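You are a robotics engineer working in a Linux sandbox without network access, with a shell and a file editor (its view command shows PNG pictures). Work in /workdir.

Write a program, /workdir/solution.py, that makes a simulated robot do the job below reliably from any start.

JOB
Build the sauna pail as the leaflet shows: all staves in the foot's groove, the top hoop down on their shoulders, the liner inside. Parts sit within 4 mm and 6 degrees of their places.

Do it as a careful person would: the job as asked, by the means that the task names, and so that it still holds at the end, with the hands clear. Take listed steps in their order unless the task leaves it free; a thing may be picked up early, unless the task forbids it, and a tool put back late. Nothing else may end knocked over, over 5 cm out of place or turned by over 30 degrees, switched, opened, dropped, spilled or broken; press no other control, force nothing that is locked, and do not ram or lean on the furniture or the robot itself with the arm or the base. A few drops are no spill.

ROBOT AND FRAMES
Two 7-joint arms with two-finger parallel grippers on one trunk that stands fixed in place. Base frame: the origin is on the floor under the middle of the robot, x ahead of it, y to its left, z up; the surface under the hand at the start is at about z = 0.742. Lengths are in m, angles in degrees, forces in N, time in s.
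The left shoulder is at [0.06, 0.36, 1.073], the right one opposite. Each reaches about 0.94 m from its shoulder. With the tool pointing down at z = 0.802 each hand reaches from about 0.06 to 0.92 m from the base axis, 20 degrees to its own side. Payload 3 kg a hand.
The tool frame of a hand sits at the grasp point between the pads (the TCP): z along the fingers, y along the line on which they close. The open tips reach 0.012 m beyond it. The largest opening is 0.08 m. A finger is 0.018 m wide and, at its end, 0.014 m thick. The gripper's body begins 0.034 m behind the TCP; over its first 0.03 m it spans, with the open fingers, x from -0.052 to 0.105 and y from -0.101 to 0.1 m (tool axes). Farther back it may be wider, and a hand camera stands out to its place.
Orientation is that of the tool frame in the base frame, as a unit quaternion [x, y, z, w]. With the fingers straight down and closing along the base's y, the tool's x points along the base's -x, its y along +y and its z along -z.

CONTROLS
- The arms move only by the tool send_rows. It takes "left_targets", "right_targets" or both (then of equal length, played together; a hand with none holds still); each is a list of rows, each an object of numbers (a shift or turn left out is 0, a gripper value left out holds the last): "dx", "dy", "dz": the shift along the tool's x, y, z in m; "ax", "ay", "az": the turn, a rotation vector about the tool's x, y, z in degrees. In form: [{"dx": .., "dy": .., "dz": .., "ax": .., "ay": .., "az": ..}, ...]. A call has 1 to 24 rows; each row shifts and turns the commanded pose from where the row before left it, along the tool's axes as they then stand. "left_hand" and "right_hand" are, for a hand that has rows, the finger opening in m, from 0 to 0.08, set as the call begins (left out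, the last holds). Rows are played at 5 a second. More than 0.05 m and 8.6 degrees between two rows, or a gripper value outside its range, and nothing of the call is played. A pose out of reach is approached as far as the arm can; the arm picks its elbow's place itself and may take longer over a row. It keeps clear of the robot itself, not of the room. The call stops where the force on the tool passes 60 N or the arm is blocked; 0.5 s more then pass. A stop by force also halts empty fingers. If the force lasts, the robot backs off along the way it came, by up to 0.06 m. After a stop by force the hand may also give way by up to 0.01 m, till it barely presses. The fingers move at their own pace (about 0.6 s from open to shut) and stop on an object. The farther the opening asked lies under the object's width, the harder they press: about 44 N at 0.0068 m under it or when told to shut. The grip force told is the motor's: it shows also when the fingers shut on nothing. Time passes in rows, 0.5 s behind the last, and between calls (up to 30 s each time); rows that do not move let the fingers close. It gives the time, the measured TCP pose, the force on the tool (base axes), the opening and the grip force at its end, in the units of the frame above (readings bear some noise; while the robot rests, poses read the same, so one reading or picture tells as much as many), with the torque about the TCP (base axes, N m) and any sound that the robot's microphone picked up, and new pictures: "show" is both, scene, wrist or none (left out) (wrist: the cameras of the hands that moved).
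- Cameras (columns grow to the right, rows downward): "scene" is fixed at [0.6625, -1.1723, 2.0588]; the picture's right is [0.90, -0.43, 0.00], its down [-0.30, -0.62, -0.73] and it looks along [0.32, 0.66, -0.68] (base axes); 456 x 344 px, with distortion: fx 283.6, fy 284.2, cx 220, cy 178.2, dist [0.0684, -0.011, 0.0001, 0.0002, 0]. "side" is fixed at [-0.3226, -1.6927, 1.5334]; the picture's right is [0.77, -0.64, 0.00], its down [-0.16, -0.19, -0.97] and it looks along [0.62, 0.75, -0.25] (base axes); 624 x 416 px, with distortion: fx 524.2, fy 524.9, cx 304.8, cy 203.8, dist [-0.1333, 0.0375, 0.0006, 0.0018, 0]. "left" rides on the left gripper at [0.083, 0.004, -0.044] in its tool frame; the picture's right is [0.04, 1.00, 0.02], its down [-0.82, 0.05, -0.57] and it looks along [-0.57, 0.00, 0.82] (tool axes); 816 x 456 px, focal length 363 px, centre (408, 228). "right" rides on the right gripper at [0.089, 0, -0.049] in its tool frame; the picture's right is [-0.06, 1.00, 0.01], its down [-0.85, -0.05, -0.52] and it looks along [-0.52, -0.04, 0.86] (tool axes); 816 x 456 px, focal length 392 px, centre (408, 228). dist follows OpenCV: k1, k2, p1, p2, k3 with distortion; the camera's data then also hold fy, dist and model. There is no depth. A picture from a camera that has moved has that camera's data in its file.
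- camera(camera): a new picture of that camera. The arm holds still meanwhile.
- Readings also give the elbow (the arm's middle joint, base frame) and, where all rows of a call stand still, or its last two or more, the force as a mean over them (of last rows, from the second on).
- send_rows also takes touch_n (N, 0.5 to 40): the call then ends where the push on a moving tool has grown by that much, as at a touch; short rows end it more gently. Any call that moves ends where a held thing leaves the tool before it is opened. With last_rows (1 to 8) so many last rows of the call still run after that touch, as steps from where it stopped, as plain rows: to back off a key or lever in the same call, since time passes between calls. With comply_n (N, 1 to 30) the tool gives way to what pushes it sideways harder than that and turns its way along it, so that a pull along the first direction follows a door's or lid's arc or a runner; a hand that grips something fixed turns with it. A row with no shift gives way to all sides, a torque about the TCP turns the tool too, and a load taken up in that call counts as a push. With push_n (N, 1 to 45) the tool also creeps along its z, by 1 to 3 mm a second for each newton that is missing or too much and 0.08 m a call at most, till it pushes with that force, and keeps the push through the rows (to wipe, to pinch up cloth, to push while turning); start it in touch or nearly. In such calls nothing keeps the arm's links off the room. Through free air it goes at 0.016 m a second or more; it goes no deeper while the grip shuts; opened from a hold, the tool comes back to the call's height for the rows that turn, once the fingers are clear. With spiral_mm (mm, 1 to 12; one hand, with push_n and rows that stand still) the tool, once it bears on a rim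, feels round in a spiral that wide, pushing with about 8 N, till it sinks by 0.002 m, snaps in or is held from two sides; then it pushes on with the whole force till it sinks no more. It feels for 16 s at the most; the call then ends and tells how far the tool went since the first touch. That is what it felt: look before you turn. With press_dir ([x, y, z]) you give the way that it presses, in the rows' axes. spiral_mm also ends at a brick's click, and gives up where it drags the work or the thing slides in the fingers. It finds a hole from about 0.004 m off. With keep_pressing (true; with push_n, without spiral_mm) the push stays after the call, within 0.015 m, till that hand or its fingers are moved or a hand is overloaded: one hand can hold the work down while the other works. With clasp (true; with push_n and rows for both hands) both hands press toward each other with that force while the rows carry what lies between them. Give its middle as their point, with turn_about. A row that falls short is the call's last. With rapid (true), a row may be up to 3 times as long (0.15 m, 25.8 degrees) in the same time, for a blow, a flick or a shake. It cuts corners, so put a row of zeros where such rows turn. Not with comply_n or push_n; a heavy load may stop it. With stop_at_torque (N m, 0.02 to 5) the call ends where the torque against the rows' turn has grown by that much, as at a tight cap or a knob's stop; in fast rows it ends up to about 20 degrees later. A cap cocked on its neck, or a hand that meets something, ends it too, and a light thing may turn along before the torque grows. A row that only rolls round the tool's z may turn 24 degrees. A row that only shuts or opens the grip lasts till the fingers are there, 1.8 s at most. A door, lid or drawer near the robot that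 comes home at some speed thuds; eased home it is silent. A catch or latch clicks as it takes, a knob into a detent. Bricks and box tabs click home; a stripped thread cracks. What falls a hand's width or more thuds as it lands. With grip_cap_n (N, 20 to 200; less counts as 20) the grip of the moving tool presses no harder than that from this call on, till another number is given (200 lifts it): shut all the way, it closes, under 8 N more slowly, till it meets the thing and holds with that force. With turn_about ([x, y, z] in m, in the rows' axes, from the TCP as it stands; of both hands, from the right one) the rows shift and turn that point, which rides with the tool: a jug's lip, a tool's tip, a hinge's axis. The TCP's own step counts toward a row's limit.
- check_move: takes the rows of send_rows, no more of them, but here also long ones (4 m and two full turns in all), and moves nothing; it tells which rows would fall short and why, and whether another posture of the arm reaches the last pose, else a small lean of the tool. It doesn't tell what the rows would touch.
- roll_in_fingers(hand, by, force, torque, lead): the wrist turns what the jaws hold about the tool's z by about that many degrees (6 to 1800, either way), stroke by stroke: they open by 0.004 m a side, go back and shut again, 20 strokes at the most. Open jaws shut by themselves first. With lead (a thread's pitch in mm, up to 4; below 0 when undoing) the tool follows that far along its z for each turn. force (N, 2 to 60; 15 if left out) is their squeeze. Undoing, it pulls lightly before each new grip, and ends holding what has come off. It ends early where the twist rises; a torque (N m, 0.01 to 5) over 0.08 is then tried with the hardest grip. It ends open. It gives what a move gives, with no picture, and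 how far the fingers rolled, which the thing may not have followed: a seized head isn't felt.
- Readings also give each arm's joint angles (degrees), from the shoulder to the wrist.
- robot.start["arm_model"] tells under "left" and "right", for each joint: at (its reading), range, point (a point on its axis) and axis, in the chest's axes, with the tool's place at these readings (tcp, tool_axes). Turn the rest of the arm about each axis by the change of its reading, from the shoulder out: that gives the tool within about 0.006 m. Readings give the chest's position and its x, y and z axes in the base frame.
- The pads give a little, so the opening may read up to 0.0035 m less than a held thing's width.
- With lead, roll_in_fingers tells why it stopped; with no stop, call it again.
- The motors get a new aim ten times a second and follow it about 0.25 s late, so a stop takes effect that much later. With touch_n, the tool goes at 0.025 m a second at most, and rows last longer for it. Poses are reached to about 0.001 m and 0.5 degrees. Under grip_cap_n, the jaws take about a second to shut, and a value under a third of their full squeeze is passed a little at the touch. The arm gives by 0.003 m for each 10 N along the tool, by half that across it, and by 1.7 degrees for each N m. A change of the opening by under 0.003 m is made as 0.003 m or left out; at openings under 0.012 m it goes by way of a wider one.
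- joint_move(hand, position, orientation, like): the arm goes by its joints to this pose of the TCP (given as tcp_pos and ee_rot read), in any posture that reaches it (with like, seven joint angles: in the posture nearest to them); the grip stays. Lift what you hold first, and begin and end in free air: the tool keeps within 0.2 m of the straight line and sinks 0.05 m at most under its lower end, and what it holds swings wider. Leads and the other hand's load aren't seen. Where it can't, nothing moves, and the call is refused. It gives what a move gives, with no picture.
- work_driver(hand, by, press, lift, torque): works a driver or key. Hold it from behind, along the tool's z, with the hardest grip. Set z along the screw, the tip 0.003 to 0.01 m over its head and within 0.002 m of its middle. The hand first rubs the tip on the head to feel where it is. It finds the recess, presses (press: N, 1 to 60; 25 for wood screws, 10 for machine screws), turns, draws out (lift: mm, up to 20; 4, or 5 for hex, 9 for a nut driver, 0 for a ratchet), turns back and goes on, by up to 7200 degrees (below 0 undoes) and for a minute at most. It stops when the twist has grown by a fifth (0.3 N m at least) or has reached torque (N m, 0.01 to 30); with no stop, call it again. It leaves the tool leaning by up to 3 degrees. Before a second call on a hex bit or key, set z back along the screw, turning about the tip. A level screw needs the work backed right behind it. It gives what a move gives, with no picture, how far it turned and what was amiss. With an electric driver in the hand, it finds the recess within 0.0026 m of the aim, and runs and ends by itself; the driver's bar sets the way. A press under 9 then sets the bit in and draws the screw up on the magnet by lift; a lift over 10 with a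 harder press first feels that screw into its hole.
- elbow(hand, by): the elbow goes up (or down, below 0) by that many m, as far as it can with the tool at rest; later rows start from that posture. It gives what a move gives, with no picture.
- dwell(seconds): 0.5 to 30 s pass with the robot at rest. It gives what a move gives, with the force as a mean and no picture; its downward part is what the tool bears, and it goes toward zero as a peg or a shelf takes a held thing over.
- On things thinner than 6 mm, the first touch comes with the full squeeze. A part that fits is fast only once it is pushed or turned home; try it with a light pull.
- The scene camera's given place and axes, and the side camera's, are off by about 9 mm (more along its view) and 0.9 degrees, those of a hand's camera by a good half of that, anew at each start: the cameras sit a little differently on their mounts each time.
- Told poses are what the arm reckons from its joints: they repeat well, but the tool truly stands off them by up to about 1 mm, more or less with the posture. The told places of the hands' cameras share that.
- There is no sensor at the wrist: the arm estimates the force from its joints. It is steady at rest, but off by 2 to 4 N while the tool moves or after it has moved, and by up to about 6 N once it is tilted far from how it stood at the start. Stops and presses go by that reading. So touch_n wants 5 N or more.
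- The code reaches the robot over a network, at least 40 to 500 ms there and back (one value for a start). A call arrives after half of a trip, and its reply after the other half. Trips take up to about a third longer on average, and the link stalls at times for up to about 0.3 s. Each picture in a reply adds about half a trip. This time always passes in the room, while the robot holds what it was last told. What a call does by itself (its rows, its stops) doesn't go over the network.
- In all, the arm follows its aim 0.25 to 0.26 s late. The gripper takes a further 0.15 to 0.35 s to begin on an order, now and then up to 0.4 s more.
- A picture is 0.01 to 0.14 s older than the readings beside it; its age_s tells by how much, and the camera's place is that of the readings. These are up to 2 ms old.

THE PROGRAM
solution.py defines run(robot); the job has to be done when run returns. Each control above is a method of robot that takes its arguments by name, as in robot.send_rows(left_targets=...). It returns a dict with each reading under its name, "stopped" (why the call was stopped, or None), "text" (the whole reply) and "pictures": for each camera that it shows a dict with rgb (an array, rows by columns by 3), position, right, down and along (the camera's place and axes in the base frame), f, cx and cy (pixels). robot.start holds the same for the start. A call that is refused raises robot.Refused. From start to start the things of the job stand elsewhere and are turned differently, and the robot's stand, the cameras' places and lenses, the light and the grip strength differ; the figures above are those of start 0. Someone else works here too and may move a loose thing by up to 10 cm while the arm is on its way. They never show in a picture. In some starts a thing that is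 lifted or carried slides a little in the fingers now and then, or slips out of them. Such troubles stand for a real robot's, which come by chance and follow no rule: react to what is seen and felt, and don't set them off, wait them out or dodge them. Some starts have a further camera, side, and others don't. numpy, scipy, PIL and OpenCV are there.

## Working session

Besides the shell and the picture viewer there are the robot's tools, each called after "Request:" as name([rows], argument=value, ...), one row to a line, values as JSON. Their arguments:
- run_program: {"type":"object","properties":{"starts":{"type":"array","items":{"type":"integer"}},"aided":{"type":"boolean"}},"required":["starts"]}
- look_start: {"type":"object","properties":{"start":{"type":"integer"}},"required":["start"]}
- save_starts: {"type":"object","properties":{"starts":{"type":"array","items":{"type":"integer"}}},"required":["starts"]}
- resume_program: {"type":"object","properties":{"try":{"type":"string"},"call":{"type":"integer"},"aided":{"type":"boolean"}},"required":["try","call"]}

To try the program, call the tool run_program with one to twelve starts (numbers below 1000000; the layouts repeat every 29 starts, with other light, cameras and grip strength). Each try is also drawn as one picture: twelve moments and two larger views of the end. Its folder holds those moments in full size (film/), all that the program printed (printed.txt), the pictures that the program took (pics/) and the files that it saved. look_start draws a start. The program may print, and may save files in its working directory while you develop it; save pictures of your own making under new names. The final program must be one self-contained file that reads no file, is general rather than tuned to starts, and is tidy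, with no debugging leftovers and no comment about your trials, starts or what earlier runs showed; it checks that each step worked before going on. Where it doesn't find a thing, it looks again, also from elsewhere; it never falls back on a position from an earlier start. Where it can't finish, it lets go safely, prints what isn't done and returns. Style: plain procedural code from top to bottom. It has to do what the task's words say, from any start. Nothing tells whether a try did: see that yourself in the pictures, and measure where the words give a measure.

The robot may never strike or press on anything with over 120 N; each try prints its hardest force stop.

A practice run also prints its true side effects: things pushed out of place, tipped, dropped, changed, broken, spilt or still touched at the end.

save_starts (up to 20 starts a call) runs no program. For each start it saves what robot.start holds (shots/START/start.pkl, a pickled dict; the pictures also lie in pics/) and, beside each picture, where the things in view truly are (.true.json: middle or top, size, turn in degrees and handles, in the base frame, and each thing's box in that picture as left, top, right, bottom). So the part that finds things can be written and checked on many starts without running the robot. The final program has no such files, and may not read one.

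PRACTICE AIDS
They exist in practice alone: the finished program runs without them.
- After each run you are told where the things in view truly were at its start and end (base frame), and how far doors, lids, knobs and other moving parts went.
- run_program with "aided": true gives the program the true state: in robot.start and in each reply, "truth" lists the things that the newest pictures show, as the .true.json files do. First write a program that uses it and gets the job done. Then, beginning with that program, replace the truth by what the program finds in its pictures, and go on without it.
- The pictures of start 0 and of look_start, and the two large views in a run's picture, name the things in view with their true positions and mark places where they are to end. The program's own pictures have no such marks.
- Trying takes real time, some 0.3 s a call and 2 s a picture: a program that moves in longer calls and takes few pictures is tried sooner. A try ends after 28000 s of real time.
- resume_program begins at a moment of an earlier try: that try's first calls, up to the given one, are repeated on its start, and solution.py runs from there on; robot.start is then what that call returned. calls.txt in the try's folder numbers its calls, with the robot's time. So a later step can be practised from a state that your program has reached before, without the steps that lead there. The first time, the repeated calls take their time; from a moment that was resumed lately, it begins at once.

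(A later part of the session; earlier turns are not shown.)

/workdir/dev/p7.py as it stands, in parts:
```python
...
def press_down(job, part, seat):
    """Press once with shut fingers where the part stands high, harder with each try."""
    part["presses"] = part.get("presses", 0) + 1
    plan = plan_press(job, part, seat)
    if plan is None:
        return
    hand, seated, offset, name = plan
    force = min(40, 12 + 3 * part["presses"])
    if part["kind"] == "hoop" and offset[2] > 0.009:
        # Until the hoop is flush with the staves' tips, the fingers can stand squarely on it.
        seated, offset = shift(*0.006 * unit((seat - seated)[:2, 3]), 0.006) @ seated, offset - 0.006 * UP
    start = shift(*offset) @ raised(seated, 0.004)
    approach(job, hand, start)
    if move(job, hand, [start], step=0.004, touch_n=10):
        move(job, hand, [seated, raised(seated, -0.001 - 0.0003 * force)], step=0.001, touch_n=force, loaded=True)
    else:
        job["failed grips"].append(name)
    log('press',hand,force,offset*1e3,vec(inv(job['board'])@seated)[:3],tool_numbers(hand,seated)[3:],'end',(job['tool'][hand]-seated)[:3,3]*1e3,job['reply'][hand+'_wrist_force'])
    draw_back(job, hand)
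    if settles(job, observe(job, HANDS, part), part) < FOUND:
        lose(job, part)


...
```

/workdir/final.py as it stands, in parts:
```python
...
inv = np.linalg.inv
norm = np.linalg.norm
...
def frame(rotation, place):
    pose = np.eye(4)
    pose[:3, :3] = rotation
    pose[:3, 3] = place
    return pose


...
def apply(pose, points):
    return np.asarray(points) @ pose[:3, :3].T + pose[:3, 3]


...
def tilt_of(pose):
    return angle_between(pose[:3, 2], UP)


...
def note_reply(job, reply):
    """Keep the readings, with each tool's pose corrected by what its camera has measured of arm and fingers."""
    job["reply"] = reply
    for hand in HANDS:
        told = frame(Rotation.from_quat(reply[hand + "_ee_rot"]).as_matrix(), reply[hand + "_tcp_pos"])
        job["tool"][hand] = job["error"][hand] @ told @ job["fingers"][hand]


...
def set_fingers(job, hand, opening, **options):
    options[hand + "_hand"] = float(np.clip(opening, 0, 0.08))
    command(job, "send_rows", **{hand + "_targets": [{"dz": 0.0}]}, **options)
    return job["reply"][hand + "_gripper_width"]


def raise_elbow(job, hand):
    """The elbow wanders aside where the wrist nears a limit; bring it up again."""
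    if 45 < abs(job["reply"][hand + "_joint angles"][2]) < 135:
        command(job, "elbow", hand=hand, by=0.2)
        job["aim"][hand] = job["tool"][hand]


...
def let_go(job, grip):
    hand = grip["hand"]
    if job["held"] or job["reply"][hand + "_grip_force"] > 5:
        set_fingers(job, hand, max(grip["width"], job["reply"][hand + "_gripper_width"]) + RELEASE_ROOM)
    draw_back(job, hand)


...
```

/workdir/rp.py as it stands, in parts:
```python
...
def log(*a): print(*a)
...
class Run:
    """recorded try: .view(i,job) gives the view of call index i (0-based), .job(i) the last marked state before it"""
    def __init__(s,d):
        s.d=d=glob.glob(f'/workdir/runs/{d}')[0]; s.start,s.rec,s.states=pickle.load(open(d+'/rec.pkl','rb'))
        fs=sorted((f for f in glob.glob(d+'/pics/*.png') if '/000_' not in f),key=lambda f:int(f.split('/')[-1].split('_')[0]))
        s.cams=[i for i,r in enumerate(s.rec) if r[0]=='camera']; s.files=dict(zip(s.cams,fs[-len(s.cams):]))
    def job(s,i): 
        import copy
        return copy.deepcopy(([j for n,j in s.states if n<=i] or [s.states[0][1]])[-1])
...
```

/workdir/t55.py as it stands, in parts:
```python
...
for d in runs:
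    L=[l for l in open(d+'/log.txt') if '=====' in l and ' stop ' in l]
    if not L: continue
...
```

```bash
cd /workdir && cat > t56.py <<'E'
from rp import *
import re
for d in sorted(glob.glob('runs/0[1-3]*')):
    if not os.path.exists(d+'/rec.pkl') or not os.path.exists(d+'/log.txt') or int(d[5:8])<14: continue
    L=open(d+'/log.txt').read().split('\n')
    I=[k for k,l in enumerate(L) if '=====' in l and ' stop ' in l]
    if not I: continue
    try: r=Run(d[5:])
    except Exception as e: continue
    for k in I:
        w=L[k].split(); 
        if int(w[6])<5: continue
        e=next((j for j in range(k+1,len(L)) if 'misfit' in L[j]),None)
        if e is None or any('FAILED' in l for l in L[k:e]): continue
        n=int(L[e].split()[0][1:-1]); h=w[4]
        i=max(j for j in range(n) if h+'_hand' in r.rec[j][1])
        a,b,c=r.rec[i-1][2],r.rec[i][2],r.rec[i-2][2]
        P=lambda x:frame(Rotation.from_quat(x[h+'_ee_rot']).as_matrix(),x[h+'_tcp_pos'])
        print(d[5:],n,w[2][:2],h[0],'w',w[6],'lean',round(180-tilt_of(P(a))),'F',round(a[h+'_grip_force']),'w',round(a[h+'_gripper_width']*1e3,1),'dF',np.subtract(a[h+'_wrist_force'],b[h+'_wrist_force']).round(0),'dp',((P(b)-P(a))[:3,3]*1e3).round(1),L[e].split('misfit')[1])
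E
python3 t56.py | sed -E 's/  +/ /g; s/\[ /[/g; s/_start/_/'
```

```text
014_13 268 st r w 55 lean 25 F 60 w 53.5 dF [0. 0. 0.] dp [0. 0. 0.] [0.17 0.78 0.24]
014_16 279 st r w 58 lean 20 F 52 w 55.9 dF [-1. -0. -0.] dp [0. 0. -0.1] [1.23 0.43 0.24]
014_2 94 st l w 59 lean 24 F 35 w 57.1 dF [-0. 0. 0.] dp [0. 0.1 0. ] [0.63 0.52 0.7 ]
014_2 143 st r w 8 lean 20 F 35 w 6.9 dF [-0. 0. 1.] dp [0. 0. -0.1] [0.76 0.77 0.41]
014_7 500 st r w 54 lean 9 F 48 w 53.2 dF [-0. -0. 0.] dp [0. -0.1 -0.1] [0.46 0.4 0.14]
014_7 560 st r w 54 lean 15 F 48 w 52.9 dF [-0. 0. -0.] dp [0. 0.1 0. ] [0.83 0.36 0.16]
015_2 188 st r w 59 lean 15 F 34 w 57.1 dF [0. 0. 0.] dp [0. 0. -0.1] [1.41 0.85 0.19]
016_1 66 ha r w 6 lean 8 F 36 w 6.6 dF [-1. 1. 0.] dp [-0.6 -0.2 0.1] [0.6 0.2 0.2 0.2]
016_1 285 st r w 59 lean 20 F 36 w 56.9 dF [0. 0. 0.] dp [-0.1 0.1 -0.1] [0.2 0.8 0.9 0.7]
016_12 233 st r w 55 lean 15 F 50 w 53.4 dF [0. -0. 0.] dp [0.1 0. 0. ] [1.1 0.1 0.1 0.3]
016_17 233 st r w 58 lean 20 F 42 w 56.6 dF [0. 0. 0.] dp [0. 0. 0.] [0.5 0.2 0.2 0.1]
016_17 296 st l w 58 lean 20 F 42 w 56.4 dF [0. 0. -0.] dp [0. 0. -0.1] [0.6 0.5 0.5 0.1]
016_2 94 st l w 59 lean 20 F 35 w 57.0 dF [-0. 0. 0.] dp [0. 0. 0.] [1.9 0.4 0.4 0.1]
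016_2 122 st r w 8 lean 20 F 35 w 6.9 dF [0. 0. 0.] dp [0. 0. 0.] [0.5 0.8 1.1 0.5]
016_2 177 st r w 59 lean 49 F 35 w 56.9 dF [-0. 0. 1.] dp [0. -0.1 0. ] [1.3 0.8 0.9 0.1]
016_2 288 st r w 59 lean 20 F 35 w 57.3 dF [0. -0. 0.] dp [0. 0. -0.1] [0.3 0.6 0.6 0. ]
016_9 66 ha r w 6 lean 0 F 29 w 6.7 dF [-0. -0. 0.] dp [0. 0. -0.1] [1.4 -0.2 0. 0.5]
016_9 260 st r w 59 lean 50 F 30 w 56.8 dF [-0. -1. -0.] dp [-0.1 0. -0.1] [0.5 0.4 0.6 0.7]
016_9 317 st r w 59 lean 8 F 30 w 57.1 dF [-0. -0. 0.] dp [0. 0. 0.1] [0.7 -0.2 -0.2 0.2]
016_9 376 st r w 59 lean 25 F 30 w 57.1 dF [0. -0. 0.] dp [0. 0. -0.1] [0.2 -0.4 -0.3 0.2]
017_0 256 st r w 57 lean 26 F 44 w 55.3 dF [0. -0. 0.] dp [0. 0.1 0. ] [0.2 0.4 0.5 0.2]
017_11 259 st l w 8 lean 25 F 33 w 6.9 dF [0. 0. 0.] dp [0. 0. 0.] [0.8 0.5 0.5 0.1]
017_13 255 st r w 55 lean 25 F 60 w 53.5 dF [-0. 0. 1.] dp [-0.1 0. 0. ] [1.1 0.4 0.5 0.3]
017_16 285 st r w 58 lean 20 F 52 w 55.9 dF [0. 0. 0.] dp [0. 0. -0.1] [1.5 0.6 0.6 0.7]
017_4 258 st r w 55 lean 20 F 47 w 52.8 dF [-0. -0. 0.] dp [0. 0.1 0. ] [0.6 0.8 0.9 0.3]
017_5 260 st l w 56 lean 20 F 28 w 54.4 dF [0. 0. 0.] dp [0. 0. 0.] [0.7 0.5 0.6 0.3]
017_7 269 st r w 54 lean 8 F 48 w 52.9 dF [-0. 0. 0.] dp [0. 0. 0.] [0.5 0.5 0.5 0.2]
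017_7 327 st r w 54 lean 15 F 48 w 52.9 dF [-0. -0. 0.] dp [0.1 0. 0. ] [0.8 0.6 0.6 0.1]
017_8 267 st r w 55 lean 15 F 33 w 52.9 dF [-0. 0. 0.] dp [0. 0. 0.] [0.1 1. 1. 0.1]
020_33 109 ha r w 7 lean 1 F 25 w 6.5 dF [0. 0. -0.] dp [0. 0.1 -0.1] [0.3 -0.3 -0.3 0.2]
020_33 345 st r w 55 lean 15 F 25 w 53.2 dF [0. -0. -0.] dp [0. 0. 0.] [0.4 0.2 0.2 0.1]
020_35 95 ha l w 37 lean 42 F 47 w 36.4 dF [-0. 0. 0.] dp [0. 0. -0.1] [1.1 0.2 0.2 0.2]
020_37 287 st r w 55 lean 15 F 46 w 52.8 dF [-0. -0. 1.] dp [0. 0. 0.] [1.1 0.4 0.4 0.2]
020_45 427 st l w 58 lean 42 F 50 w 55.9 dF [0. 0. 0.] dp [0. 0. 0.] [1. 0.6 0.9 0.7]
021_40 232 st r w 59 lean 8 F 51 w 57.7 dF [-0. -0. 0.] dp [0. 0. 0.] [1. 0.6 0.6 0.2]
021_40 288 st l w 8 lean 25 F 52 w 6.6 dF [-0. 0. 1.] dp [0. 0. 0.] [1. 0.8 1. 0.4]
022_30 67 ha r w 6 lean 8 F 65 w 6.6 dF [0. 0. 0.] dp [0. 0. -0.1] [0.3 0.3 0.3 0.3]
022_30 288 st r w 58 lean 19 F 62 w 56.0 dF [-0. -0. 1.] dp [0. 0. 0.] [0.4 1.6 1.7 0.4]
022_31 201 st r w 8 lean 1 F 20 w 7.2 dF [-0. -0. 1.] dp [0. 0. 0.] [1.1 0.5 0.5 0.2]
022_31 287 st l w 59 lean 30 F 19 w 57.3 dF [0. 0. 0.] dp [0. 0.1 -0.1] [0.5 0.3 0.4 0.2]
022_38 66 ha r w 6 lean 0 F 39 w 6.7 dF [-0. 0. 0.] dp [0. 0. 0.] [1.1 0. 0.1 0.2]
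022_38 274 st r w 59 lean 8 F 39 w 57.6 dF [0. -0. 0.] dp [0. 0. 0.] [0.2 0.4 0.4 0. ]
022_38 333 st r w 59 lean 25 F 39 w 57.1 dF [0. -0. 0.] dp [0. 0.1 0. ] [0.7 0.4 0.4 0.3]
022_41 231 st r w 55 lean 15 F 57 w 53.5 dF [0. -0. -0.] dp [0. 0. 0.] [1.3 0.6 0.6 0.1]
022_46 238 st l w 8 lean 2 F 65 w 6.8 dF [0. 0. 0.] dp [0. 0. 0.] [0.4 0.3 0.3 0.2]
022_46 639 st r w 59 lean 15 F 65 w 56.8 dF [0. -0. 0.] dp [0. 0. 0.] [0.6 0.3 0.3 0.1]
022_46 703 st r w 59 lean 20 F 65 w 56.4 dF [-0. -0. -0.] dp [0. 0. -0.1] [0.4 0.6 0.7 0.2]
022_46 759 st l w 59 lean 20 F 64 w 56.1 dF [0. 0. 0.] dp [0. 0.1 0. ] [1.6 1.1 1.1 0.3]
023_2 94 st l w 59 lean 20 F 35 w 56.9 dF [0. 0. 0.] dp [0. 0. 0.] [1.4 0.5 0.5 0.1]
023_2 123 st r w 59 lean 42 F 35 w 56.9 dF [0. 0. -0.] dp [-1. 0.2 0.1] [0.5 -1.2 -1.2 0.1]
023_2 261 st l w 59 lean 8 F 34 w 57.6 dF [0. 0. 0.] dp [0. 0. 0.] [0.7 0.6 0.6 0.6]
023_29 244 st r w 57 lean 1 F 44 w 56.0 dF [0. -0. 0.] dp [0. 0. 0.] [0.6 1.1 1.1 0.3]
023_29 432 st l w 10 lean 8 F 45 w 9.0 dF [-0. 0. 0.] dp [0. 0. -0.2] [0.9 0.7 0.8 0.2]
023_46 266 st r w 58 lean 20 F 65 w 56.4 dF [0. -0. -0.] dp [-0.1 0. 0. ] [1. 0.8 0.8 0.1]
023_46 322 st l w 58 lean 20 F 65 w 56.1 dF [-0. 0. 0.] dp [0. 0. 0.] [0.3 0.6 0.6 0.5]
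023_7 233 st r w 54 lean 7 F 48 w 52.9 dF [-0. -0. 0.] dp [0. 0. 0.] [0.4 -0.2 -0.2 0.1]
023_7 290 st r w 54 lean 15 F 48 w 52.9 dF [-0. -0. 0.] dp [0. 0. -0.1] [1.1 -0.8 -0.8 0.3]
023_9 66 ha r w 6 lean 1 F 30 w 6.7 dF [0. -0. 0.] dp [0. 0.1 0. ] [1.1 -0.2 0. 0.5]
023_9 279 st r w 59 lean 8 F 30 w 57.4 dF [0. -0. 0.] dp [0. 0. 0.] [0.8 0.2 0.3 0.2]
023_9 339 st r w 59 lean 25 F 31 w 57.1 dF [-0. -0. 0.] dp [0. 0. 0.] [0.6 0.1 0.2 0.3]
026_36 233 st r w 55 lean 8 F 62 w 53.0 dF [0. -0. -0.] dp [0. 0.1 0. ] [0.3 0.2 0.3 0.4]
026_36 290 st r w 55 lean 16 F 63 w 52.7 dF [-0. 0. 0.] dp [0. 0. 0.] [0.7 0.6 0.6 0.2]
026_42 257 st r w 55 lean 25 F 57 w 53.5 dF [0. 0. -0.] dp [0. 0. 0.] [0.3 0.5 0.5 0.2]
028_36 86 st r w 55 lean 15 F 63 w 52.7 dF [-0. -0. 0.] dp [0. 0. -0.1] [0.9 0.3 0.4 0.4]
029_36 40 st r w 55 lean 16 F 63 w 52.7 dF [0. 0. 0.] dp [0. 0. 0.] [0.6 0.4 0.5 0.3]
029_36 159 st l w 55 lean 50 F 59 w 51.7 dF [-0. 0. 0.] dp [0. 0. 0.] [0.7 0.6 0.7 0.4]
030_62 259 st r w 55 lean 20 F 43 w 52.8 dF [0. 0. 0.] dp [0. 0.1 0. ] [0.6 0.7 0.8 0.3]
030_66 339 st r w 55 lean 14 F 22 w 53.1 dF [-0. 0. 0.] dp [0.1 0. 0. ] [1.3 0.3 0.3 0.3]
030_67 66 ha r w 6 lean 1 F 40 w 6.5 dF [-0. -0. -0.] dp [0.1 0. -0.1] [1.8 0. 0.2 0.4]
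030_69 202 st l w 8 lean 7 F 50 w 6.8 dF [-0. 0. -0.] dp [0. 0. 0.] [1.3 0.9 0.9 0. ]
030_69 288 st l w 10 lean 20 F 49 w 9.2 dF [-0. 0. 0.] dp [-0.1 0. 0. ] [0.5 0.3 0.3 0.3]
030_70 231 st r w 55 lean 15 F 46 w 53.6 dF [0. -0. 0.] dp [0. 0. 0.] [1.3 0.7 0.7 0.2]
030_74 306 st r w 58 lean 20 F 66 w 55.8 dF [-0. -0. 1.] dp [0. 0. 0.] [1. 0.5 0.5 0.4]
032_100 256 st r w 55 lean 25 F 55 w 53.3 dF [0. 0. -0.] dp [0.1 0. 0. ] [0.8 0.7 0.7 0.2]
032_103 296 st r w 58 lean 20 F 25 w 56.1 dF [-0. -0. 0.] dp [0. 0. 0.1] [0.8 0.5 0.6 0.6]
032_104 245 st r w 58 lean 19 F 27 w 56.3 dF [-0. 0. 0.] dp [0. 0. 0.] [1.6 0.4 0.4 6.9]
032_104 351 st l w 58 lean 20 F 29 w 56.5 dF [0. 0. -1.] dp [-0.1 -0.1 -0.1] [0.7 0.2 0.3 0.2]
032_87 260 st r w 57 lean 24 F 66 w 55.0 dF [0. -0. 0.] dp [0. 0. 0.] [1.6 0.8 1. 0.4]
032_88 66 ha r w 6 lean 8 F 42 w 6.6 dF [-0. 0. 0.] dp [0. 0. -0.1] [0.7 0.7 0.8 0.4]
032_88 284 st r w 59 lean 20 F 40 w 56.6 dF [0. -0. 0.] dp [0. 0. 0.] [0.5 0.7 0.8 0.7]
032_89 203 st r w 8 lean 2 F 62 w 6.6 dF [0. -0. 0.] dp [-0.5 -1. 0.2] [1. 0.3 0.3 0.3]
032_89 290 st l w 59 lean 30 F 62 w 56.6 dF [-0. 0. 0.] dp [0. 0. 0.] [0.8 0.8 0.8 0. ]
032_91 260 st r w 55 lean 20 F 56 w 52.7 dF [0. -0. 0.] dp [0.1 0. -0.1] [0.7 0.6 0.6 0.3]
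032_94 232 st r w 55 lean 7 F 59 w 53.2 dF [-0. -0. 1.] dp [0. 0. 0.1] [0.1 -0.3 -0.2 0.1]
032_94 289 st r w 55 lean 16 F 59 w 52.6 dF [-0. 0. 1.] dp [0. 0. 0.] [0.7 0.5 0.5 0.3]
032_96 65 ha l w 6 lean 25 F 35 w 6.7 dF [0. 0. 0.] dp [-0.1 0. -0.1] [1.3 1.7 1.9 0.4]
032_96 258 st r w 59 lean 9 F 35 w 58.0 dF [-0. -0. 1.] dp [0. 0. 0.] [0.7 -0.1 -0.1 0.9]
032_96 317 st r w 59 lean 25 F 35 w 57.2 dF [-0. 0. 0.] dp [0. 0. 0.] [1.1 -0.7 -0.7 0.5]
033_116 260 st r w 57 lean 25 F 52 w 55.2 dF [0. 0. 0.] dp [0. 0.1 0. ] [0.8 -0.4 -0.2 0.6]
033_117 67 ha r w 6 lean 8 F 55 w 6.7 dF [-0. -0. 1.] dp [0. 0. 0.] [8.9 6.2 7.9 9.3]
033_117 315 st r w 59 lean 20 F 55 w 56.5 dF [0. -0. 0.] dp [0. 0. -0.1] [2.6 2.2 2.2 0.3]
033_118 202 st l w 59 lean 20 F 31 w 57.1 dF [0. 0. 0.] dp [0. 0.1 0. ] [1.1 -1.3 -1.2 0.2]
033_118 372 st l w 59 lean 8 F 32 w 58.0 dF [0. -0. 0.] dp [0. 0. -0.1] [1.8 -1.2 -1.1 0.2]
033_118 426 st l w 59 lean 30 F 31 w 57.1 dF [0. 0. -0.] dp [0. -0.1 0. ] [1. -1.3 -1.2 0.2]
033_123 233 st r w 55 lean 14 F 39 w 52.8 dF [-0. -0. 0.] dp [0. 0. 0.] [0.2 0.9 1. 0.1]
033_124 209 st l w 55 lean 8 F 23 w 53.6 dF [0. 0. 1.] dp [0. 0.1 -0.1] [0.5 1.1 1.2 0.6]
033_124 582 st l w 55 lean 20 F 22 w 52.8 dF [0. 0. 1.] dp [0. 0. -0.1] [0.6 -0.4 -0.3 0.8]
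033_124 638 st r w 55 lean 15 F 23 w 53.2 dF [-0. 0. 0.] dp [0. 0. -0.1] [0.9 0.8 0.9 0.4]
033_125 65 ha l w 6 lean 25 F 44 w 6.5 dF [-0. 0. 0.] dp [0. 0. -0.1] [0.7 1.3 1.4 0.4]
033_125 258 st r w 59 lean 26 F 44 w 56.9 dF [0. 0. 0.] dp [-0.1 0. -0.1] [1.2 -0.1 0. 0.3]
033_125 314 st r w 59 lean 25 F 44 w 57.2 dF [-0. -0. 0.] dp [0. 0. 0.] [0.6 0.6 0.7 0.2]
033_127 258 st l w 10 lean 20 F 62 w 9.1 dF [0. -0. -0.] dp [0. -0.1 0. ] [0.7 0.5 0.6 0.5]
033_128 229 st r w 55 lean 15 F 54 w 53.6 dF [-0. -0. 0.] dp [0. 0. -0.1] [0.4 1.1 1.2 0.4]
033_128 284 st r w 55 lean 26 F 54 w 53.2 dF [-0. -0. 1.] dp [0. 0. 0.] [1. 1.6 1.7 0.4]
033_129 256 st r w 55 lean 25 F 30 w 53.7 dF [0. 0. 0.] dp [0. 0. 0.] [0.8 0.2 0.2 0.2]
033_132 288 st r w 58 lean 26 F 51 w 55.7 dF [0. 0. 0.] dp [-0.1 0. -0.1] [5.6 23.5 27. 7.4]
033_133 248 st r w 58 lean 20 F 58 w 56.6 dF [-0. -0. 0.] dp [0. 0.1 0. ] [0.5 0. 0.1 0.5]
033_133 303 st l w 58 lean 22 F 58 w 56.6 dF [0. -0. 0.] dp [0. 0. -0.1] [1.9 9.1 9.3 1.5]
```

```bash
cd /workdir && cat > t57.py <<'E'
from rp import *
for d,n,h in (('033_start117',67,'right'),('032_start88',66,'right'),('033_start132',288,'right'),('033_start133',303,'left'),('032_start104',245,'right')):
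    r=Run(d); job=r.job(n); print(d)
    for i in range(n-11,n):
        a,b,c=r.rec[i]
        if a=='camera':
            if b['camera']==h: print(i,a,[(np.round(apply(inv(job['board']),t['centre'])*1e3,1),t['tilt'],t['yaw']) for t in c.get('truth',[]) if 'stave' in t['name'] and norm(np.subtract(t['centre'],r.rec[n-6][2][h+'_tcp_pos'])[:2])<.07])
        elif a!='dwell':
            print(i,{x[-7:]:(len(y) if 'targets' in x else round(y,4)) for x,y in b.items()},c['time_s'],np.round(apply(inv(job['board']),c[h+'_tcp_pos'])*1e3,1),c[h+'_gripper_width'],c[h+'_wrist_force'],np.round(c[h+'_joint angles']))
E
python3 t57.py | sed -E 's/  +/ /g; s/\[ /[/g; s/array//'
```

```text
033_start117
56 camera [(([237.8, -20.5, 107.1]), 0, -171.0)]
58 {'targets': 2} 113.3 [239.2 -19.6 172.6] 0.0067 [-0.8, 0.0, 1.6] [15. 38. -5. 86. 3. 47. 0.]
59 {'targets': 5, 'touch_n': 7} 114.8 [238.9 -19.1 159.4] 0.0067 [-0.4, -0.6, 2.6] [15. 39. -5. 87. 3. 46. 0.]
60 {'targets': 11, 'touch_n': 6} 117.7 [238.8 -19. 154.3] 0.0067 [-0.4, -0.6, 3.8] [15. 40. -5. 87. 3. 46. 0.]
61 {'targets': 1, 'ht_hand': 0.0167} 118.9 [238.8 -19. 154.3] 0.0166 [0.0, -0.3, 2.9] [15. 40. -5. 87. 3. 46. 0.]
62 {'targets': 5} 120.5 [239. -19.1 194.1] 0.0166 [-1.6, 0.1, 0.5] [15. 37. -5. 86. 3. 50. 0.]
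63 {'targets': 1} 121.2 [239.2 -18.7 223.9] 0.0166 [-0.3, 1.1, 0.7] [15. 35. -5. 84. 3. 53. 0.]
65 camera [(([261.6, -17.2, 84.1]), 17, -161.0)]
032_start88
55 camera [(([235.6, -22. , 107.4]), 0, 144.0)]
57 {'targets': 1} 129.0 [237.1 -22. 172.7] 0.0066 [-0.9, -2.2, 2.6] [14. 39. -3. 84. -6. 52. 52.]
58 {'targets': 5, 'touch_n': 7} 130.8 [236.5 -21.5 159.2] 0.0066 [0.1, -2.0, 1.0] [14. 40. -3. 84. -6. 51. 52.]
59 {'targets': 11, 'touch_n': 6} 133.8 [236.6 -21.1 154.9] 0.0066 [-0.6, -1.6, 2.4] [14. 41. -3. 84. -6. 50. 52.]
60 {'targets': 1, 'ht_hand': 0.0166} 135.0 [236.6 -21.1 154.8] 0.0166 [-0.1, -1.7, 2.1] [14. 41. -3. 84. -6. 50. 52.]
61 {'targets': 5} 136.8 [235.9 -21.7 194.7] 0.0166 [-0.6, -2.0, 1.8] [14. 38. -3. 83. -6. 54. 52.]
62 {'targets': 1} 137.9 [236.7 -20.5 223.9] 0.0166 [-1.1, -1.3, 1.1] [14. 36. -3. 81. -6. 58. 51.]
64 camera [(([235.8, -21. , 88.4]), 0, 144.0)]
033_start132
277 camera [(([-142.7, -20.8, 74.3]), 0, -80.0)]
279 {'targets': 2} 493.2 [-140.3 -23.5 116.2] 0.0557 [-0.2, 0.9, -0.5] [42. 61. -6. 61. -12. 37. 41.]
280 {'targets': 5, 'touch_n': 7} 494.8 [-140.5 -22.9 103.7] 0.0557 [0.4, 1.5, -1.4] [42. 62. -6. 60. -12. 36. 41.]
281 {'targets': 11, 'touch_n': 6} 497.4 [-140.5 -23.1 99.5] 0.0557 [-0.5, 0.7, 0.1] [42. 63. -6. 60. -12. 36. 41.]
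282 {'targets': 1, 'ht_hand': 0.068} 498.5 [-140.5 -23.2 99.4] 0.0678 [-0.6, 0.5, -0.2] [42. 63. -6. 60. -12. 36. 41.]
283 {'targets': 4} 499.9 [-140.4 -23.1 139. ] 0.0678 [-0.9, 0.3, -1.1] [42. 59. -6. 61. -12. 39. 40.]
284 {'targets': 3} 501.1 [-140.3 -23.1 224.8] 0.0678 [0.1, 1.4, -1.4] [42. 52. -5. 60. -11. 46. 38.]
286 camera [(([-142.3, 28.7, 24.3]), 90, -81.0)]
033_start133
293 camera [(([-194.4, -50.7, 74. ]), 0, 7.0)]
294 {'targets': 1} 577.2 [-189. -50.6 115.5] 0.0566 [0.7, -1.8, -1.2] [34. 51. -9. 72. -11. 70. -49.]
295 {'targets': 5, 'touch_n': 7} 579.0 [-189. -50.6 102.1] 0.0566 [0.0, -1.3, -1.6] [34. 52. -9. 72. -11. 69. -48.]
296 {'targets': 11, 'touch_n': 6} 581.9 [-188.7 -51. 97.1] 0.0566 [0.6, -1.5, -1.1] [34. 52. -9. 72. -11. 69. -48.]
297 {'targets': 1, 'ft_hand': 0.0683} 583.4 [-188.7 -51. 97. ] 0.0686 [0.3, -1.1, -1.5] [34. 52. -9. 72. -11. 69. -48.]
298 {'targets': 4} 584.9 [-188.5 -50.6 137.4] 0.0686 [1.3, -1.8, -3.2] [34. 49. -9. 72. -11. 72. -49.]
299 {'targets': 3} 586.3 [-188.4 -51. 224.3] 0.0686 [1.1, -1.0, -2.0] [34. 44. -9. 69. -12. 81. -50.]
302 camera [(([-254.1, -50.2, 5. ]), 90, 8.0)]
032_start104
234 camera [(([-59.8, -126. , 74.3]), 2, 16.0)]
236 {'targets': 2} 427.4 [-58.7 -126.9 116.6] 0.0563 [0.6, -0.4, -1.1] [27. 39. 5. 93. -25. 57. -53.]
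237 {'targets': 5, 'touch_n': 7} 429.0 [-58.1 -126.7 103.3] 0.0563 [-0.3, -0.3, -1.7] [27. 40. 5. 93. -25. 56. -52.]
238 {'targets': 11, 'touch_n': 6} 431.4 [-58.4 -126.4 98.8] 0.0563 [-0.3, 0.1, -1.2] [27. 41. 5. 92. -25. 56. -52.]
239 {'targets': 1, 'ht_hand': 0.0683} 432.6 [-58.4 -126.4 98.8] 0.0681 [-0.2, 0.0, -1.5] [27. 41. 5. 92. -25. 56. -52.]
240 {'targets': 5} 434.1 [-58.1 -127.4 138.5] 0.0681 [1.0, -1.0, -1.9] [26. 37. 5. 93. -24. 59. -54.]
241 {'targets': 3} 435.3 [-57.9 -126.8 223.3] 0.0681 [-0.3, 0.3, -2.6] [26. 30. 6. 90. -22. 68. -57.]
243 camera [(([-61.8, -125.7, 53.3]), 0, 16.0)]
```

```bash
cd /workdir && cat > solution.py <<'E'
import numpy as np
from scipy.spatial.transform import Rotation
def run(robot):
    s=robot.start
    h='left' if s['left_grip_force']>5 else 'right'
    p0=np.array(s[h+'_tcp_pos']); R=Rotation.from_quat(s[h+'_ee_rot']).as_matrix()
    def show(tag):
        c=robot.camera(camera=h)
        for t in c['truth']:
            if 'stave' in t['name'] and np.linalg.norm((t['centre']-p0)[:2])<.07: print(tag,np.round((t['centre']-p0)*1e3,1),t['tilt'],t['yaw'],t['foot_top_z'])
    print(R.round(2).tolist())
    show('held')
    robot.send_rows(**{h+'_targets':[{'dz':0.0}],h+'_hand':s[h+'_gripper_width']+(0.0117 if s[h+'_gripper_width']>.03 else .01)}); show('open')
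    robot.dwell(seconds=1); show('dwell')
    u=R.T@[0,0,.01]
    for k in range(4):
        robot.send_rows(**{h+'_targets':[dict(dx=u[0],dy=u[1],dz=u[2])]}); show('up%d'%k)
    robot.dwell(seconds=2); show('dwell')
E
```

```text
(no output)
```

Request:
resume_program(try="033_start133", call=297, aided=true)

```text
start 133: the program ran to its end; ended at 595 s after 15 calls; force stops 0; side effects: none; picture: runs/034_start133/film.png
truly, at the start (base frame, m): long handle stave middle [0.697, -0.254, 0.832], turned -81.0 degrees; pail stave middle [0.845, 0.058, 0.798], turned -81.0 degrees; pail stave middle [0.826, -0.234, 0.798], turned 99.0 degrees; pail stave middle [0.737, -0.24, 0.798], turned 86.0 degrees; pail stave middle [0.652, 0.028, 0.798], turned 99.0 degrees; pail stave middle [0.89, -0.224, 0.798], turned 99.0 degrees; pail stave middle [0.716, 0.038, 0.798], turned 99.0 degrees; pail stave middle [0.775, 0.057, 0.798], turned -81.0 degrees; copper top hoop middle [0.758, 0.271, 0.753], turned -158.0 degrees; black pail liner middle [0.88, -0.364, 0.796], turned -20.0 degrees; pail foot middle [0.79, -0.095, 0.759], turned -81.0 degrees; pail work board middle [0.771, -0.098, 0.747], turned -81.0 degrees
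truly, at the end (base frame, m): long handle stave middle [0.858, -0.084, 0.836], turned 99.0 degrees; pail stave middle [0.701, 0.148, 0.749], turned 8.0 degrees; pail stave middle [0.724, -0.106, 0.802], turned -81.0 degrees; pail stave middle [0.846, -0.135, 0.802], turned 54.0 degrees; pail stave middle [0.752, -0.151, 0.802], turned -36.0 degrees; pail stave middle [0.779, -0.028, 0.802], turned -171.0 degrees; pail stave middle [0.802, -0.163, 0.802], turned 9.0 degrees; pail stave middle [0.831, -0.04, 0.802], turned 144.0 degrees; copper top hoop middle [0.758, 0.272, 0.753], turned -159.0 degrees; black pail liner middle [0.88, -0.364, 0.796], turned -20.0 degrees; pail foot middle [0.791, -0.095, 0.759], turned -81.0 degrees; pail work board middle [0.771, -0.098, 0.747], turned -81.0 degrees
[[-0.16, 0.99, -0.05], [0.92, 0.17, 0.36], [0.37, 0.01, -0.93]]
held [ -0.9   5.7 -43.3] 0 8.0 [0.744, 0.853]
open [ -9.9  64.7 -92.3] 90 8.0 [0.744, 0.754]
dwell [ -9.9  64.7 -92.3] 90 8.0 [0.744, 0.754]
up0 [ -9.9  64.7 -92.3] 90 8.0 [0.744, 0.754]
up1 [ -9.9  64.7 -92.3] 90 8.0 [0.744, 0.754]
up2 [ -9.9  64.7 -92.3] 90 8.0 [0.744, 0.754]
up3 [ -9.9  64.7 -92.3] 90 8.0 [0.744, 0.754]
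dwell [ -9.9  64.7 -92.3] 90 8.0 [0.744, 0.754]
```

Request:
resume_program(try="033_start117", call=61, aided=true)

```text
start 117: the program ran to its end; ended at 127 s after 15 calls; force stops 0; side effects: the hand isn't clear of pl handle; picture: runs/035_start117/film.png
truly, at the start (base frame, m): long handle stave middle [0.803, -0.123, 0.843], turned -81.0 degrees; pail stave middle [0.867, -0.113, 0.809], turned -81.0 degrees; pail stave middle [0.608, 0.152, 0.809], turned -79.0 degrees; pail stave middle [0.738, -0.134, 0.809], turned 99.0 degrees; pail stave middle [0.674, -0.144, 0.809], turned 99.0 degrees; pail stave middle [0.822, 0.17, 0.809], turned 99.0 degrees; pail stave middle [0.693, 0.15, 0.809], turned 99.0 degrees; pail stave middle [0.757, 0.16, 0.809], turned -81.0 degrees; copper top hoop middle [0.644, 0.32, 0.764], turned 29.0 degrees; black pail liner middle [0.824, -0.309, 0.808], turned -98.0 degrees
truly, at the end (base frame, m): long handle stave middle [0.785, -0.222, 0.843], turned -171.0 degrees; pail stave middle [0.867, -0.113, 0.809], turned -81.0 degrees; pail stave middle [0.608, 0.152, 0.809], turned -79.0 degrees; pail stave middle [0.738, -0.134, 0.809], turned 99.0 degrees; pail stave middle [0.674, -0.144, 0.809], turned 99.0 degrees; pail stave middle [0.822, 0.17, 0.809], turned 99.0 degrees; pail stave middle [0.693, 0.15, 0.809], turned 99.0 degrees; pail stave middle [0.757, 0.16, 0.809], turned -81.0 degrees; copper top hoop middle [0.644, 0.32, 0.764], turned 29.0 degrees; black pail liner middle [0.824, -0.309, 0.808], turned -98.0 degrees; pail foot middle [0.767, 0.016, 0.77], turned -81.0 degrees; pail work board middle [0.748, 0.013, 0.758], turned -81.0 degrees; pail leaflet middle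 [1.04, 0.007, 0.876], turned -90.0 degrees; red t-shirt middle [0.977, -0.478, 0.775], its own corners (two of the hem, then the upper outer ends) [[0.899, -0.495, 0.745], [0.969, -0.475, 0.745], [1.041, -0.567, 0.744], [0.91, -0.41, 0.744]], the middle of its top edge [1.063, -0.486, 0.748], 21% lying open
[[-0.98, -0.15, 0.14], [-0.15, 0.99, 0.01], [-0.14, -0.01, -0.99]]
held [ -1.7   0.9 -67.1] 0 -171.0 [0.755, 0.931]
open [ -1.7  -1.1 -67.1] 1 -171.0 [0.755, 0.931]
dwell [ -1.7  -0.1 -67.1] 0 -171.0 [0.755, 0.931]
up0 [ -1.7  -0.1 -67.1] 0 -171.0 [0.755, 0.931]
up1 [ -1.7  -0.1 -67.1] 0 -171.0 [0.755, 0.931]
up2 [ -1.7  -0.1 -67.1] 0 -171.0 [0.755, 0.931]
up3 [ -1.7  -0.1 -67.1] 0 -171.0 [0.755, 0.931]
dwell [ -1.7  -0.1 -67.1] 0 -171.0 [0.755, 0.931]
```

```bash
cd /workdir && cat > /tmp/rel.py <<'E'
import numpy as np
from scipy.spatial.transform import Rotation
def run(robot):
    s=robot.start
    h='left' if s['left_grip_force']>5 else 'right'
    p0=np.array(s[h+'_tcp_pos']); R=Rotation.from_quat(s[h+'_ee_rot']).as_matrix(); W=s[h+'_gripper_width']
    def show(tag):
        c=robot.camera(camera=h)
        for t in c['truth']:
            if 'stave' in t['name'] and np.linalg.norm((t['centre']-p0)[:2])<.07: print(tag,np.round((t['centre']-p0)*1e3,1),t['tilt'],t['yaw'])
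    def go(z=0.0,w=None,n=1,**k):
        u=R.T@[0,0,z]
        if w is not None: k[h+'_hand']=w
        r=robot.send_rows(**{h+'_targets':n*[dict(dx=u[0],dy=u[1],dz=u[2])]},**k)
        print(z,w,r[h+'_gripper_width'],r[h+'_grip_force'],r[h+'_wrist_force'],r[h+'_moment'],np.round((r[h+'_tcp_pos']-p0)*1e3,1))
E
(cat /tmp/rel.py; echo "    go(); go(); go(w=W+.0117); show('open')") > solution.py
```

```text
(no output)
```

Request:
resume_program(try="033_start133", call=297, aided=true)

```text
start 133: the program ran to its end; ended at 586 s after 4 calls; force stops 0; side effects: none; picture: runs/036_start133/film.png
truly, at the start (base frame, m): long handle stave middle [0.697, -0.254, 0.832], turned -81.0 degrees; pail stave middle [0.845, 0.058, 0.798], turned -81.0 degrees; pail stave middle [0.826, -0.234, 0.798], turned 99.0 degrees; pail stave middle [0.737, -0.24, 0.798], turned 86.0 degrees; pail stave middle [0.652, 0.028, 0.798], turned 99.0 degrees; pail stave middle [0.89, -0.224, 0.798], turned 99.0 degrees; pail stave middle [0.716, 0.038, 0.798], turned 99.0 degrees; pail stave middle [0.775, 0.057, 0.798], turned -81.0 degrees; copper top hoop middle [0.758, 0.271, 0.753], turned -158.0 degrees; black pail liner middle [0.88, -0.364, 0.796], turned -20.0 degrees; pail foot middle [0.79, -0.095, 0.759], turned -81.0 degrees; pail work board middle [0.771, -0.098, 0.747], turned -81.0 degrees
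truly, at the end (base frame, m): long handle stave middle [0.858, -0.084, 0.836], turned 99.0 degrees; pail stave middle [0.701, 0.148, 0.749], turned 8.0 degrees; pail stave middle [0.724, -0.106, 0.802], turned -81.0 degrees; pail stave middle [0.846, -0.135, 0.802], turned 54.0 degrees; pail stave middle [0.752, -0.151, 0.802], turned -36.0 degrees; pail stave middle [0.779, -0.028, 0.802], turned -171.0 degrees; pail stave middle [0.802, -0.163, 0.802], turned 9.0 degrees; pail stave middle [0.831, -0.04, 0.802], turned 144.0 degrees; copper top hoop middle [0.758, 0.271, 0.753], turned -158.0 degrees; black pail liner middle [0.88, -0.364, 0.796], turned -20.0 degrees; pail foot middle [0.791, -0.095, 0.759], turned -81.0 degrees; pail work board middle [0.771, -0.098, 0.747], turned -81.0 degrees; pail leaflet middle [1.088, -0.167, 0.865], turned -75.0 degrees
0.0 None 0.0566 58.1 [0.5, -1.6, -0.9] [0.17, 0.18, 0.14] [0.1 0.  0. ]
0.0 None 0.0566 58.5 [0.5, -1.7, -1.0] [0.18, 0.19, 0.14] [0.1 0.  0. ]
0.0 0.0683 0.0686 0.1 [1.1, -2.1, -1.3] [0.19, 0.26, 0.08] [ 0.   0.  -0.1]
open [ -9.9  64.7 -92.3] 90 8.0
```

```bash
cd /workdir && (cat /tmp/rel.py; echo "    go(w=0.0,grip_cap_n=20); go(w=W+.0117); show('open')") > solution.py
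```

```text
(no output)
```

Request:
resume_program(try="033_start133", call=297, aided=true)

```text
start 133: the program ran to its end; ended at 585 s after 3 calls; force stops 0; side effects: none; picture: runs/037_start133/film.png
truly, at the start (base frame, m): long handle stave middle [0.697, -0.254, 0.832], turned -81.0 degrees; pail stave middle [0.845, 0.058, 0.798], turned -81.0 degrees; pail stave middle [0.826, -0.234, 0.798], turned 99.0 degrees; pail stave middle [0.737, -0.24, 0.798], turned 86.0 degrees; pail stave middle [0.652, 0.028, 0.798], turned 99.0 degrees; pail stave middle [0.89, -0.224, 0.798], turned 99.0 degrees; pail stave middle [0.716, 0.038, 0.798], turned 99.0 degrees; pail stave middle [0.775, 0.057, 0.798], turned -81.0 degrees; copper top hoop middle [0.758, 0.271, 0.753], turned -158.0 degrees; black pail liner middle [0.88, -0.364, 0.796], turned -20.0 degrees; pail foot middle [0.79, -0.095, 0.759], turned -81.0 degrees; pail work board middle [0.771, -0.098, 0.747], turned -81.0 degrees
truly, at the end (base frame, m): long handle stave middle [0.858, -0.084, 0.836], turned 99.0 degrees; pail stave middle [0.701, 0.148, 0.749], turned 8.0 degrees; pail stave middle [0.724, -0.106, 0.802], turned -81.0 degrees; pail stave middle [0.846, -0.135, 0.802], turned 54.0 degrees; pail stave middle [0.752, -0.151, 0.802], turned -36.0 degrees; pail stave middle [0.779, -0.028, 0.802], turned -171.0 degrees; pail stave middle [0.802, -0.163, 0.802], turned 9.0 degrees; pail stave middle [0.831, -0.04, 0.802], turned 144.0 degrees; copper top hoop middle [0.758, 0.271, 0.753], turned -158.0 degrees; black pail liner middle [0.88, -0.364, 0.796], turned -20.0 degrees; pail foot middle [0.791, -0.095, 0.759], turned -81.0 degrees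; pail work board middle [0.771, -0.098, 0.747], turned -81.0 degrees; pail leaflet middle [1.088, -0.167, 0.865], turned -75.0 degrees
0.0 0.0 0.0568 19.1 [0.6, -1.6, -1.1] [0.17, 0.18, 0.14] [0. 0. 0.]
0.0 0.0683 0.0688 0.2 [1.0, -0.8, -1.5] [0.04, 0.2, 0.11] [ 0.   0.  -0.1]
open [ -9.9  64.7 -92.3] 90 8.0
```

```bash
cd /workdir && (cat /tmp/rel.py; cat <<'E'
    robot.camera(camera='right'); robot.camera(camera='left')
    for k in range(3): go(z=-.0007); show('down')
    for k in range(7): go(z=.0007); show('up')
    for k in range(4): go(z=-.0007)
    go(w=W+.0117); show('open')
E
) > solution.py
```

```text
(no output)
```

Request:
resume_program(try="033_start133", call=297, aided=true)

```text
start 133: the program ran to its end; ended at 601 s after 28 calls; force stops 0; side effects: none; picture: runs/038_start133/film.png
truly, at the start (base frame, m): long handle stave middle [0.697, -0.254, 0.832], turned -81.0 degrees; pail stave middle [0.845, 0.058, 0.798], turned -81.0 degrees; pail stave middle [0.826, -0.234, 0.798], turned 99.0 degrees; pail stave middle [0.737, -0.24, 0.798], turned 86.0 degrees; pail stave middle [0.652, 0.028, 0.798], turned 99.0 degrees; pail stave middle [0.89, -0.224, 0.798], turned 99.0 degrees; pail stave middle [0.716, 0.038, 0.798], turned 99.0 degrees; pail stave middle [0.775, 0.057, 0.798], turned -81.0 degrees; copper top hoop middle [0.758, 0.271, 0.753], turned -158.0 degrees; black pail liner middle [0.88, -0.364, 0.796], turned -20.0 degrees; pail foot middle [0.79, -0.095, 0.759], turned -81.0 degrees; pail work board middle [0.771, -0.098, 0.747], turned -81.0 degrees
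truly, at the end (base frame, m): long handle stave middle [0.858, -0.084, 0.836], turned 99.0 degrees; pail stave middle [0.701, 0.148, 0.749], turned 8.0 degrees; pail stave middle [0.724, -0.106, 0.802], turned -81.0 degrees; pail stave middle [0.846, -0.135, 0.802], turned 54.0 degrees; pail stave middle [0.752, -0.151, 0.802], turned -36.0 degrees; pail stave middle [0.779, -0.028, 0.802], turned -171.0 degrees; pail stave middle [0.802, -0.163, 0.802], turned 9.0 degrees; pail stave middle [0.831, -0.04, 0.802], turned 144.0 degrees; copper top hoop middle [0.758, 0.271, 0.753], turned -158.0 degrees; black pail liner middle [0.88, -0.364, 0.796], turned -20.0 degrees; pail foot middle [0.791, -0.095, 0.759], turned -81.0 degrees; pail work board middle [0.771, -0.098, 0.747], turned -81.0 degrees; pail leaflet middle [1.088, -0.167, 0.865], turned -75.0 degrees
-0.0007 None 0.0566 57.9 [-0.1, -1.4, 1.4] [0.21, 0.18, 0.15] [ 0.  -0.1  0. ]
down [ -0.9   5.7 -43.3] 0 8.0
-0.0007 None 0.0566 57.9 [0.1, -1.5, 1.7] [0.22, 0.16, 0.15] [ 0.1 -0.1  0. ]
down [ -0.9   5.7 -43.3] 0 8.0
-0.0007 None 0.0566 57.7 [0.2, -1.4, 3.3] [0.23, 0.17, 0.19] [ 0.1 -0.3  0. ]
down [ -0.9   5.7 -43.3] 0 8.0
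0.0007 None 0.0566 57.6 [0.4, -1.4, 3.2] [0.22, 0.23, 0.2] [ 0.2 -0.3  0. ]
up [ -0.9   5.7 -43.3] 0 8.0
0.0007 None 0.0566 57.5 [0.3, -1.3, 2.0] [0.23, 0.18, 0.13] [ 0.2 -0.4  0. ]
up [ -0.9   5.7 -43.3] 0 8.0
0.0007 None 0.0566 58.2 [1.0, -1.5, -0.4] [0.21, 0.12, 0.15] [ 0.2 -0.3  0. ]
up [ -0.9   5.7 -43.3] 0 8.0
0.0007 None 0.0566 57.8 [0.7, -1.5, -1.3] [0.18, 0.21, 0.14] [-0.1 -0.5  0.7]
up [ -0.9   5.7 -42.3] 0 8.0
0.0007 None 0.0566 57.5 [0.7, -1.6, -1.3] [0.19, 0.2, 0.14] [ 0.  -0.5  0.8]
up [ -0.9   5.7 -42.3] 0 8.0
0.0007 None 0.0566 57.9 [1.4, -1.0, -1.6] [0.14, 0.26, 0.16] [ 0.2 -0.3  2. ]
up [ -0.9   5.7 -41.3] 0 8.0
0.0007 None 0.0566 57.9 [1.3, -0.6, -1.2] [0.09, 0.25, 0.16] [ 0.1 -0.3  2.7]
up [ -0.9   5.7 -40.3] 0 8.0
-0.0007 None 0.0566 58.5 [1.3, -0.7, -1.3] [0.1, 0.24, 0.15] [ 0.1 -0.3  2.6]
-0.0007 None 0.0566 58.1 [1.4, -0.7, -0.9] [0.14, 0.26, 0.13] [ 0.  -0.3  1.5]
-0.0007 None 0.0566 57.3 [1.6, -0.6, -0.8] [0.14, 0.34, 0.17] [ 0.1 -0.5  0.4]
-0.0007 None 0.0566 58.1 [1.3, -0.1, 0.7] [0.19, 0.41, 0.15] [ 0.2 -0.6 -0.1]
0.0 0.0683 0.0686 0.0 [1.7, -0.3, 0.4] [-0.01, 0.36, 0.21] [-0.1 -0.4  0. ]
open [ -9.9  64.7 -92.3] 90 8.0
```

```bash
cd /workdir && ls runs/038_start133/pics | head -12 && python3 - <<'E'
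import cv2,glob,numpy as np
fs=sorted(f for f in glob.glob('runs/038_start133/pics/*.png') if '/000_' not in f)
print(fs[:2],fs[-2:])
ims=[cv2.imread(f) for f in fs[:2]+fs[-1:]]
print([i.shape for i in ims])
ims=[cv2.resize(i,(816,456)) for i in ims]
cv2.imwrite('m.png',np.vstack(ims))
E
```

```text
340_right.json
340_right.png
341_left.json
341_left.png
343_left.json
343_left.png
345_left.json
345_left.png
347_left.json
347_left.png
349_left.json
349_left.png
['runs/038_start133/pics/340_right.png', 'runs/038_start133/pics/341_left.png'] ['runs/038_start133/pics/361_left.png', 'runs/038_start133/pics/367_left.png']
[(456, 816, 3), (456, 816, 3), (456, 816, 3)]
```

View /workdir/m.png

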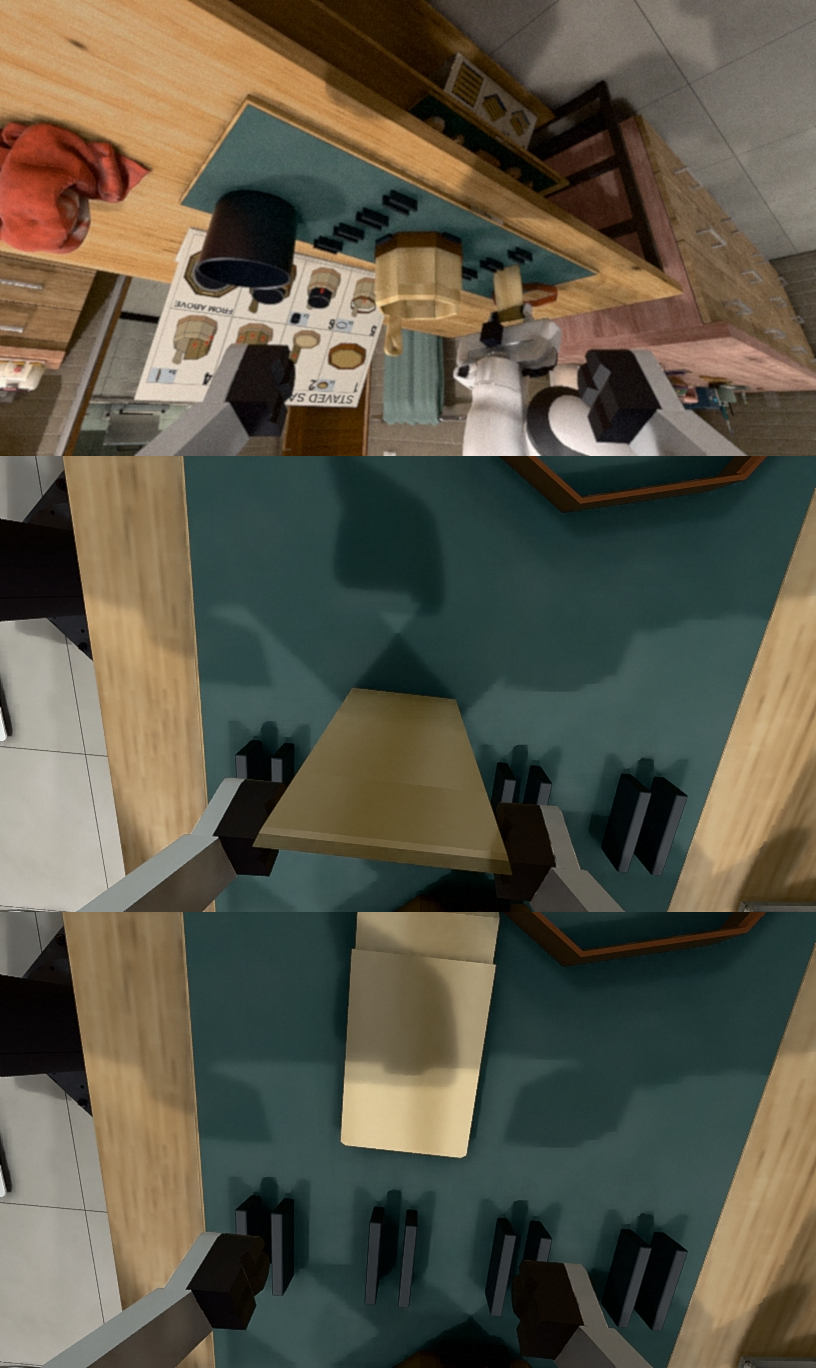

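```bash
cd /workdir && (cat /tmp/rel.py; cat <<'E'
    go(z=.003)
    u=R.T@[.013,.021,0]
    robot.send_rows(**{h+'_targets':[dict(dx=u[0],dy=u[1],dz=u[2])]})
    go(z=-.001,n=8,touch_n=6); show('down')
    go(w=W+.0117); show('open')
E
) > solution.py
```

```text
(no output)
```

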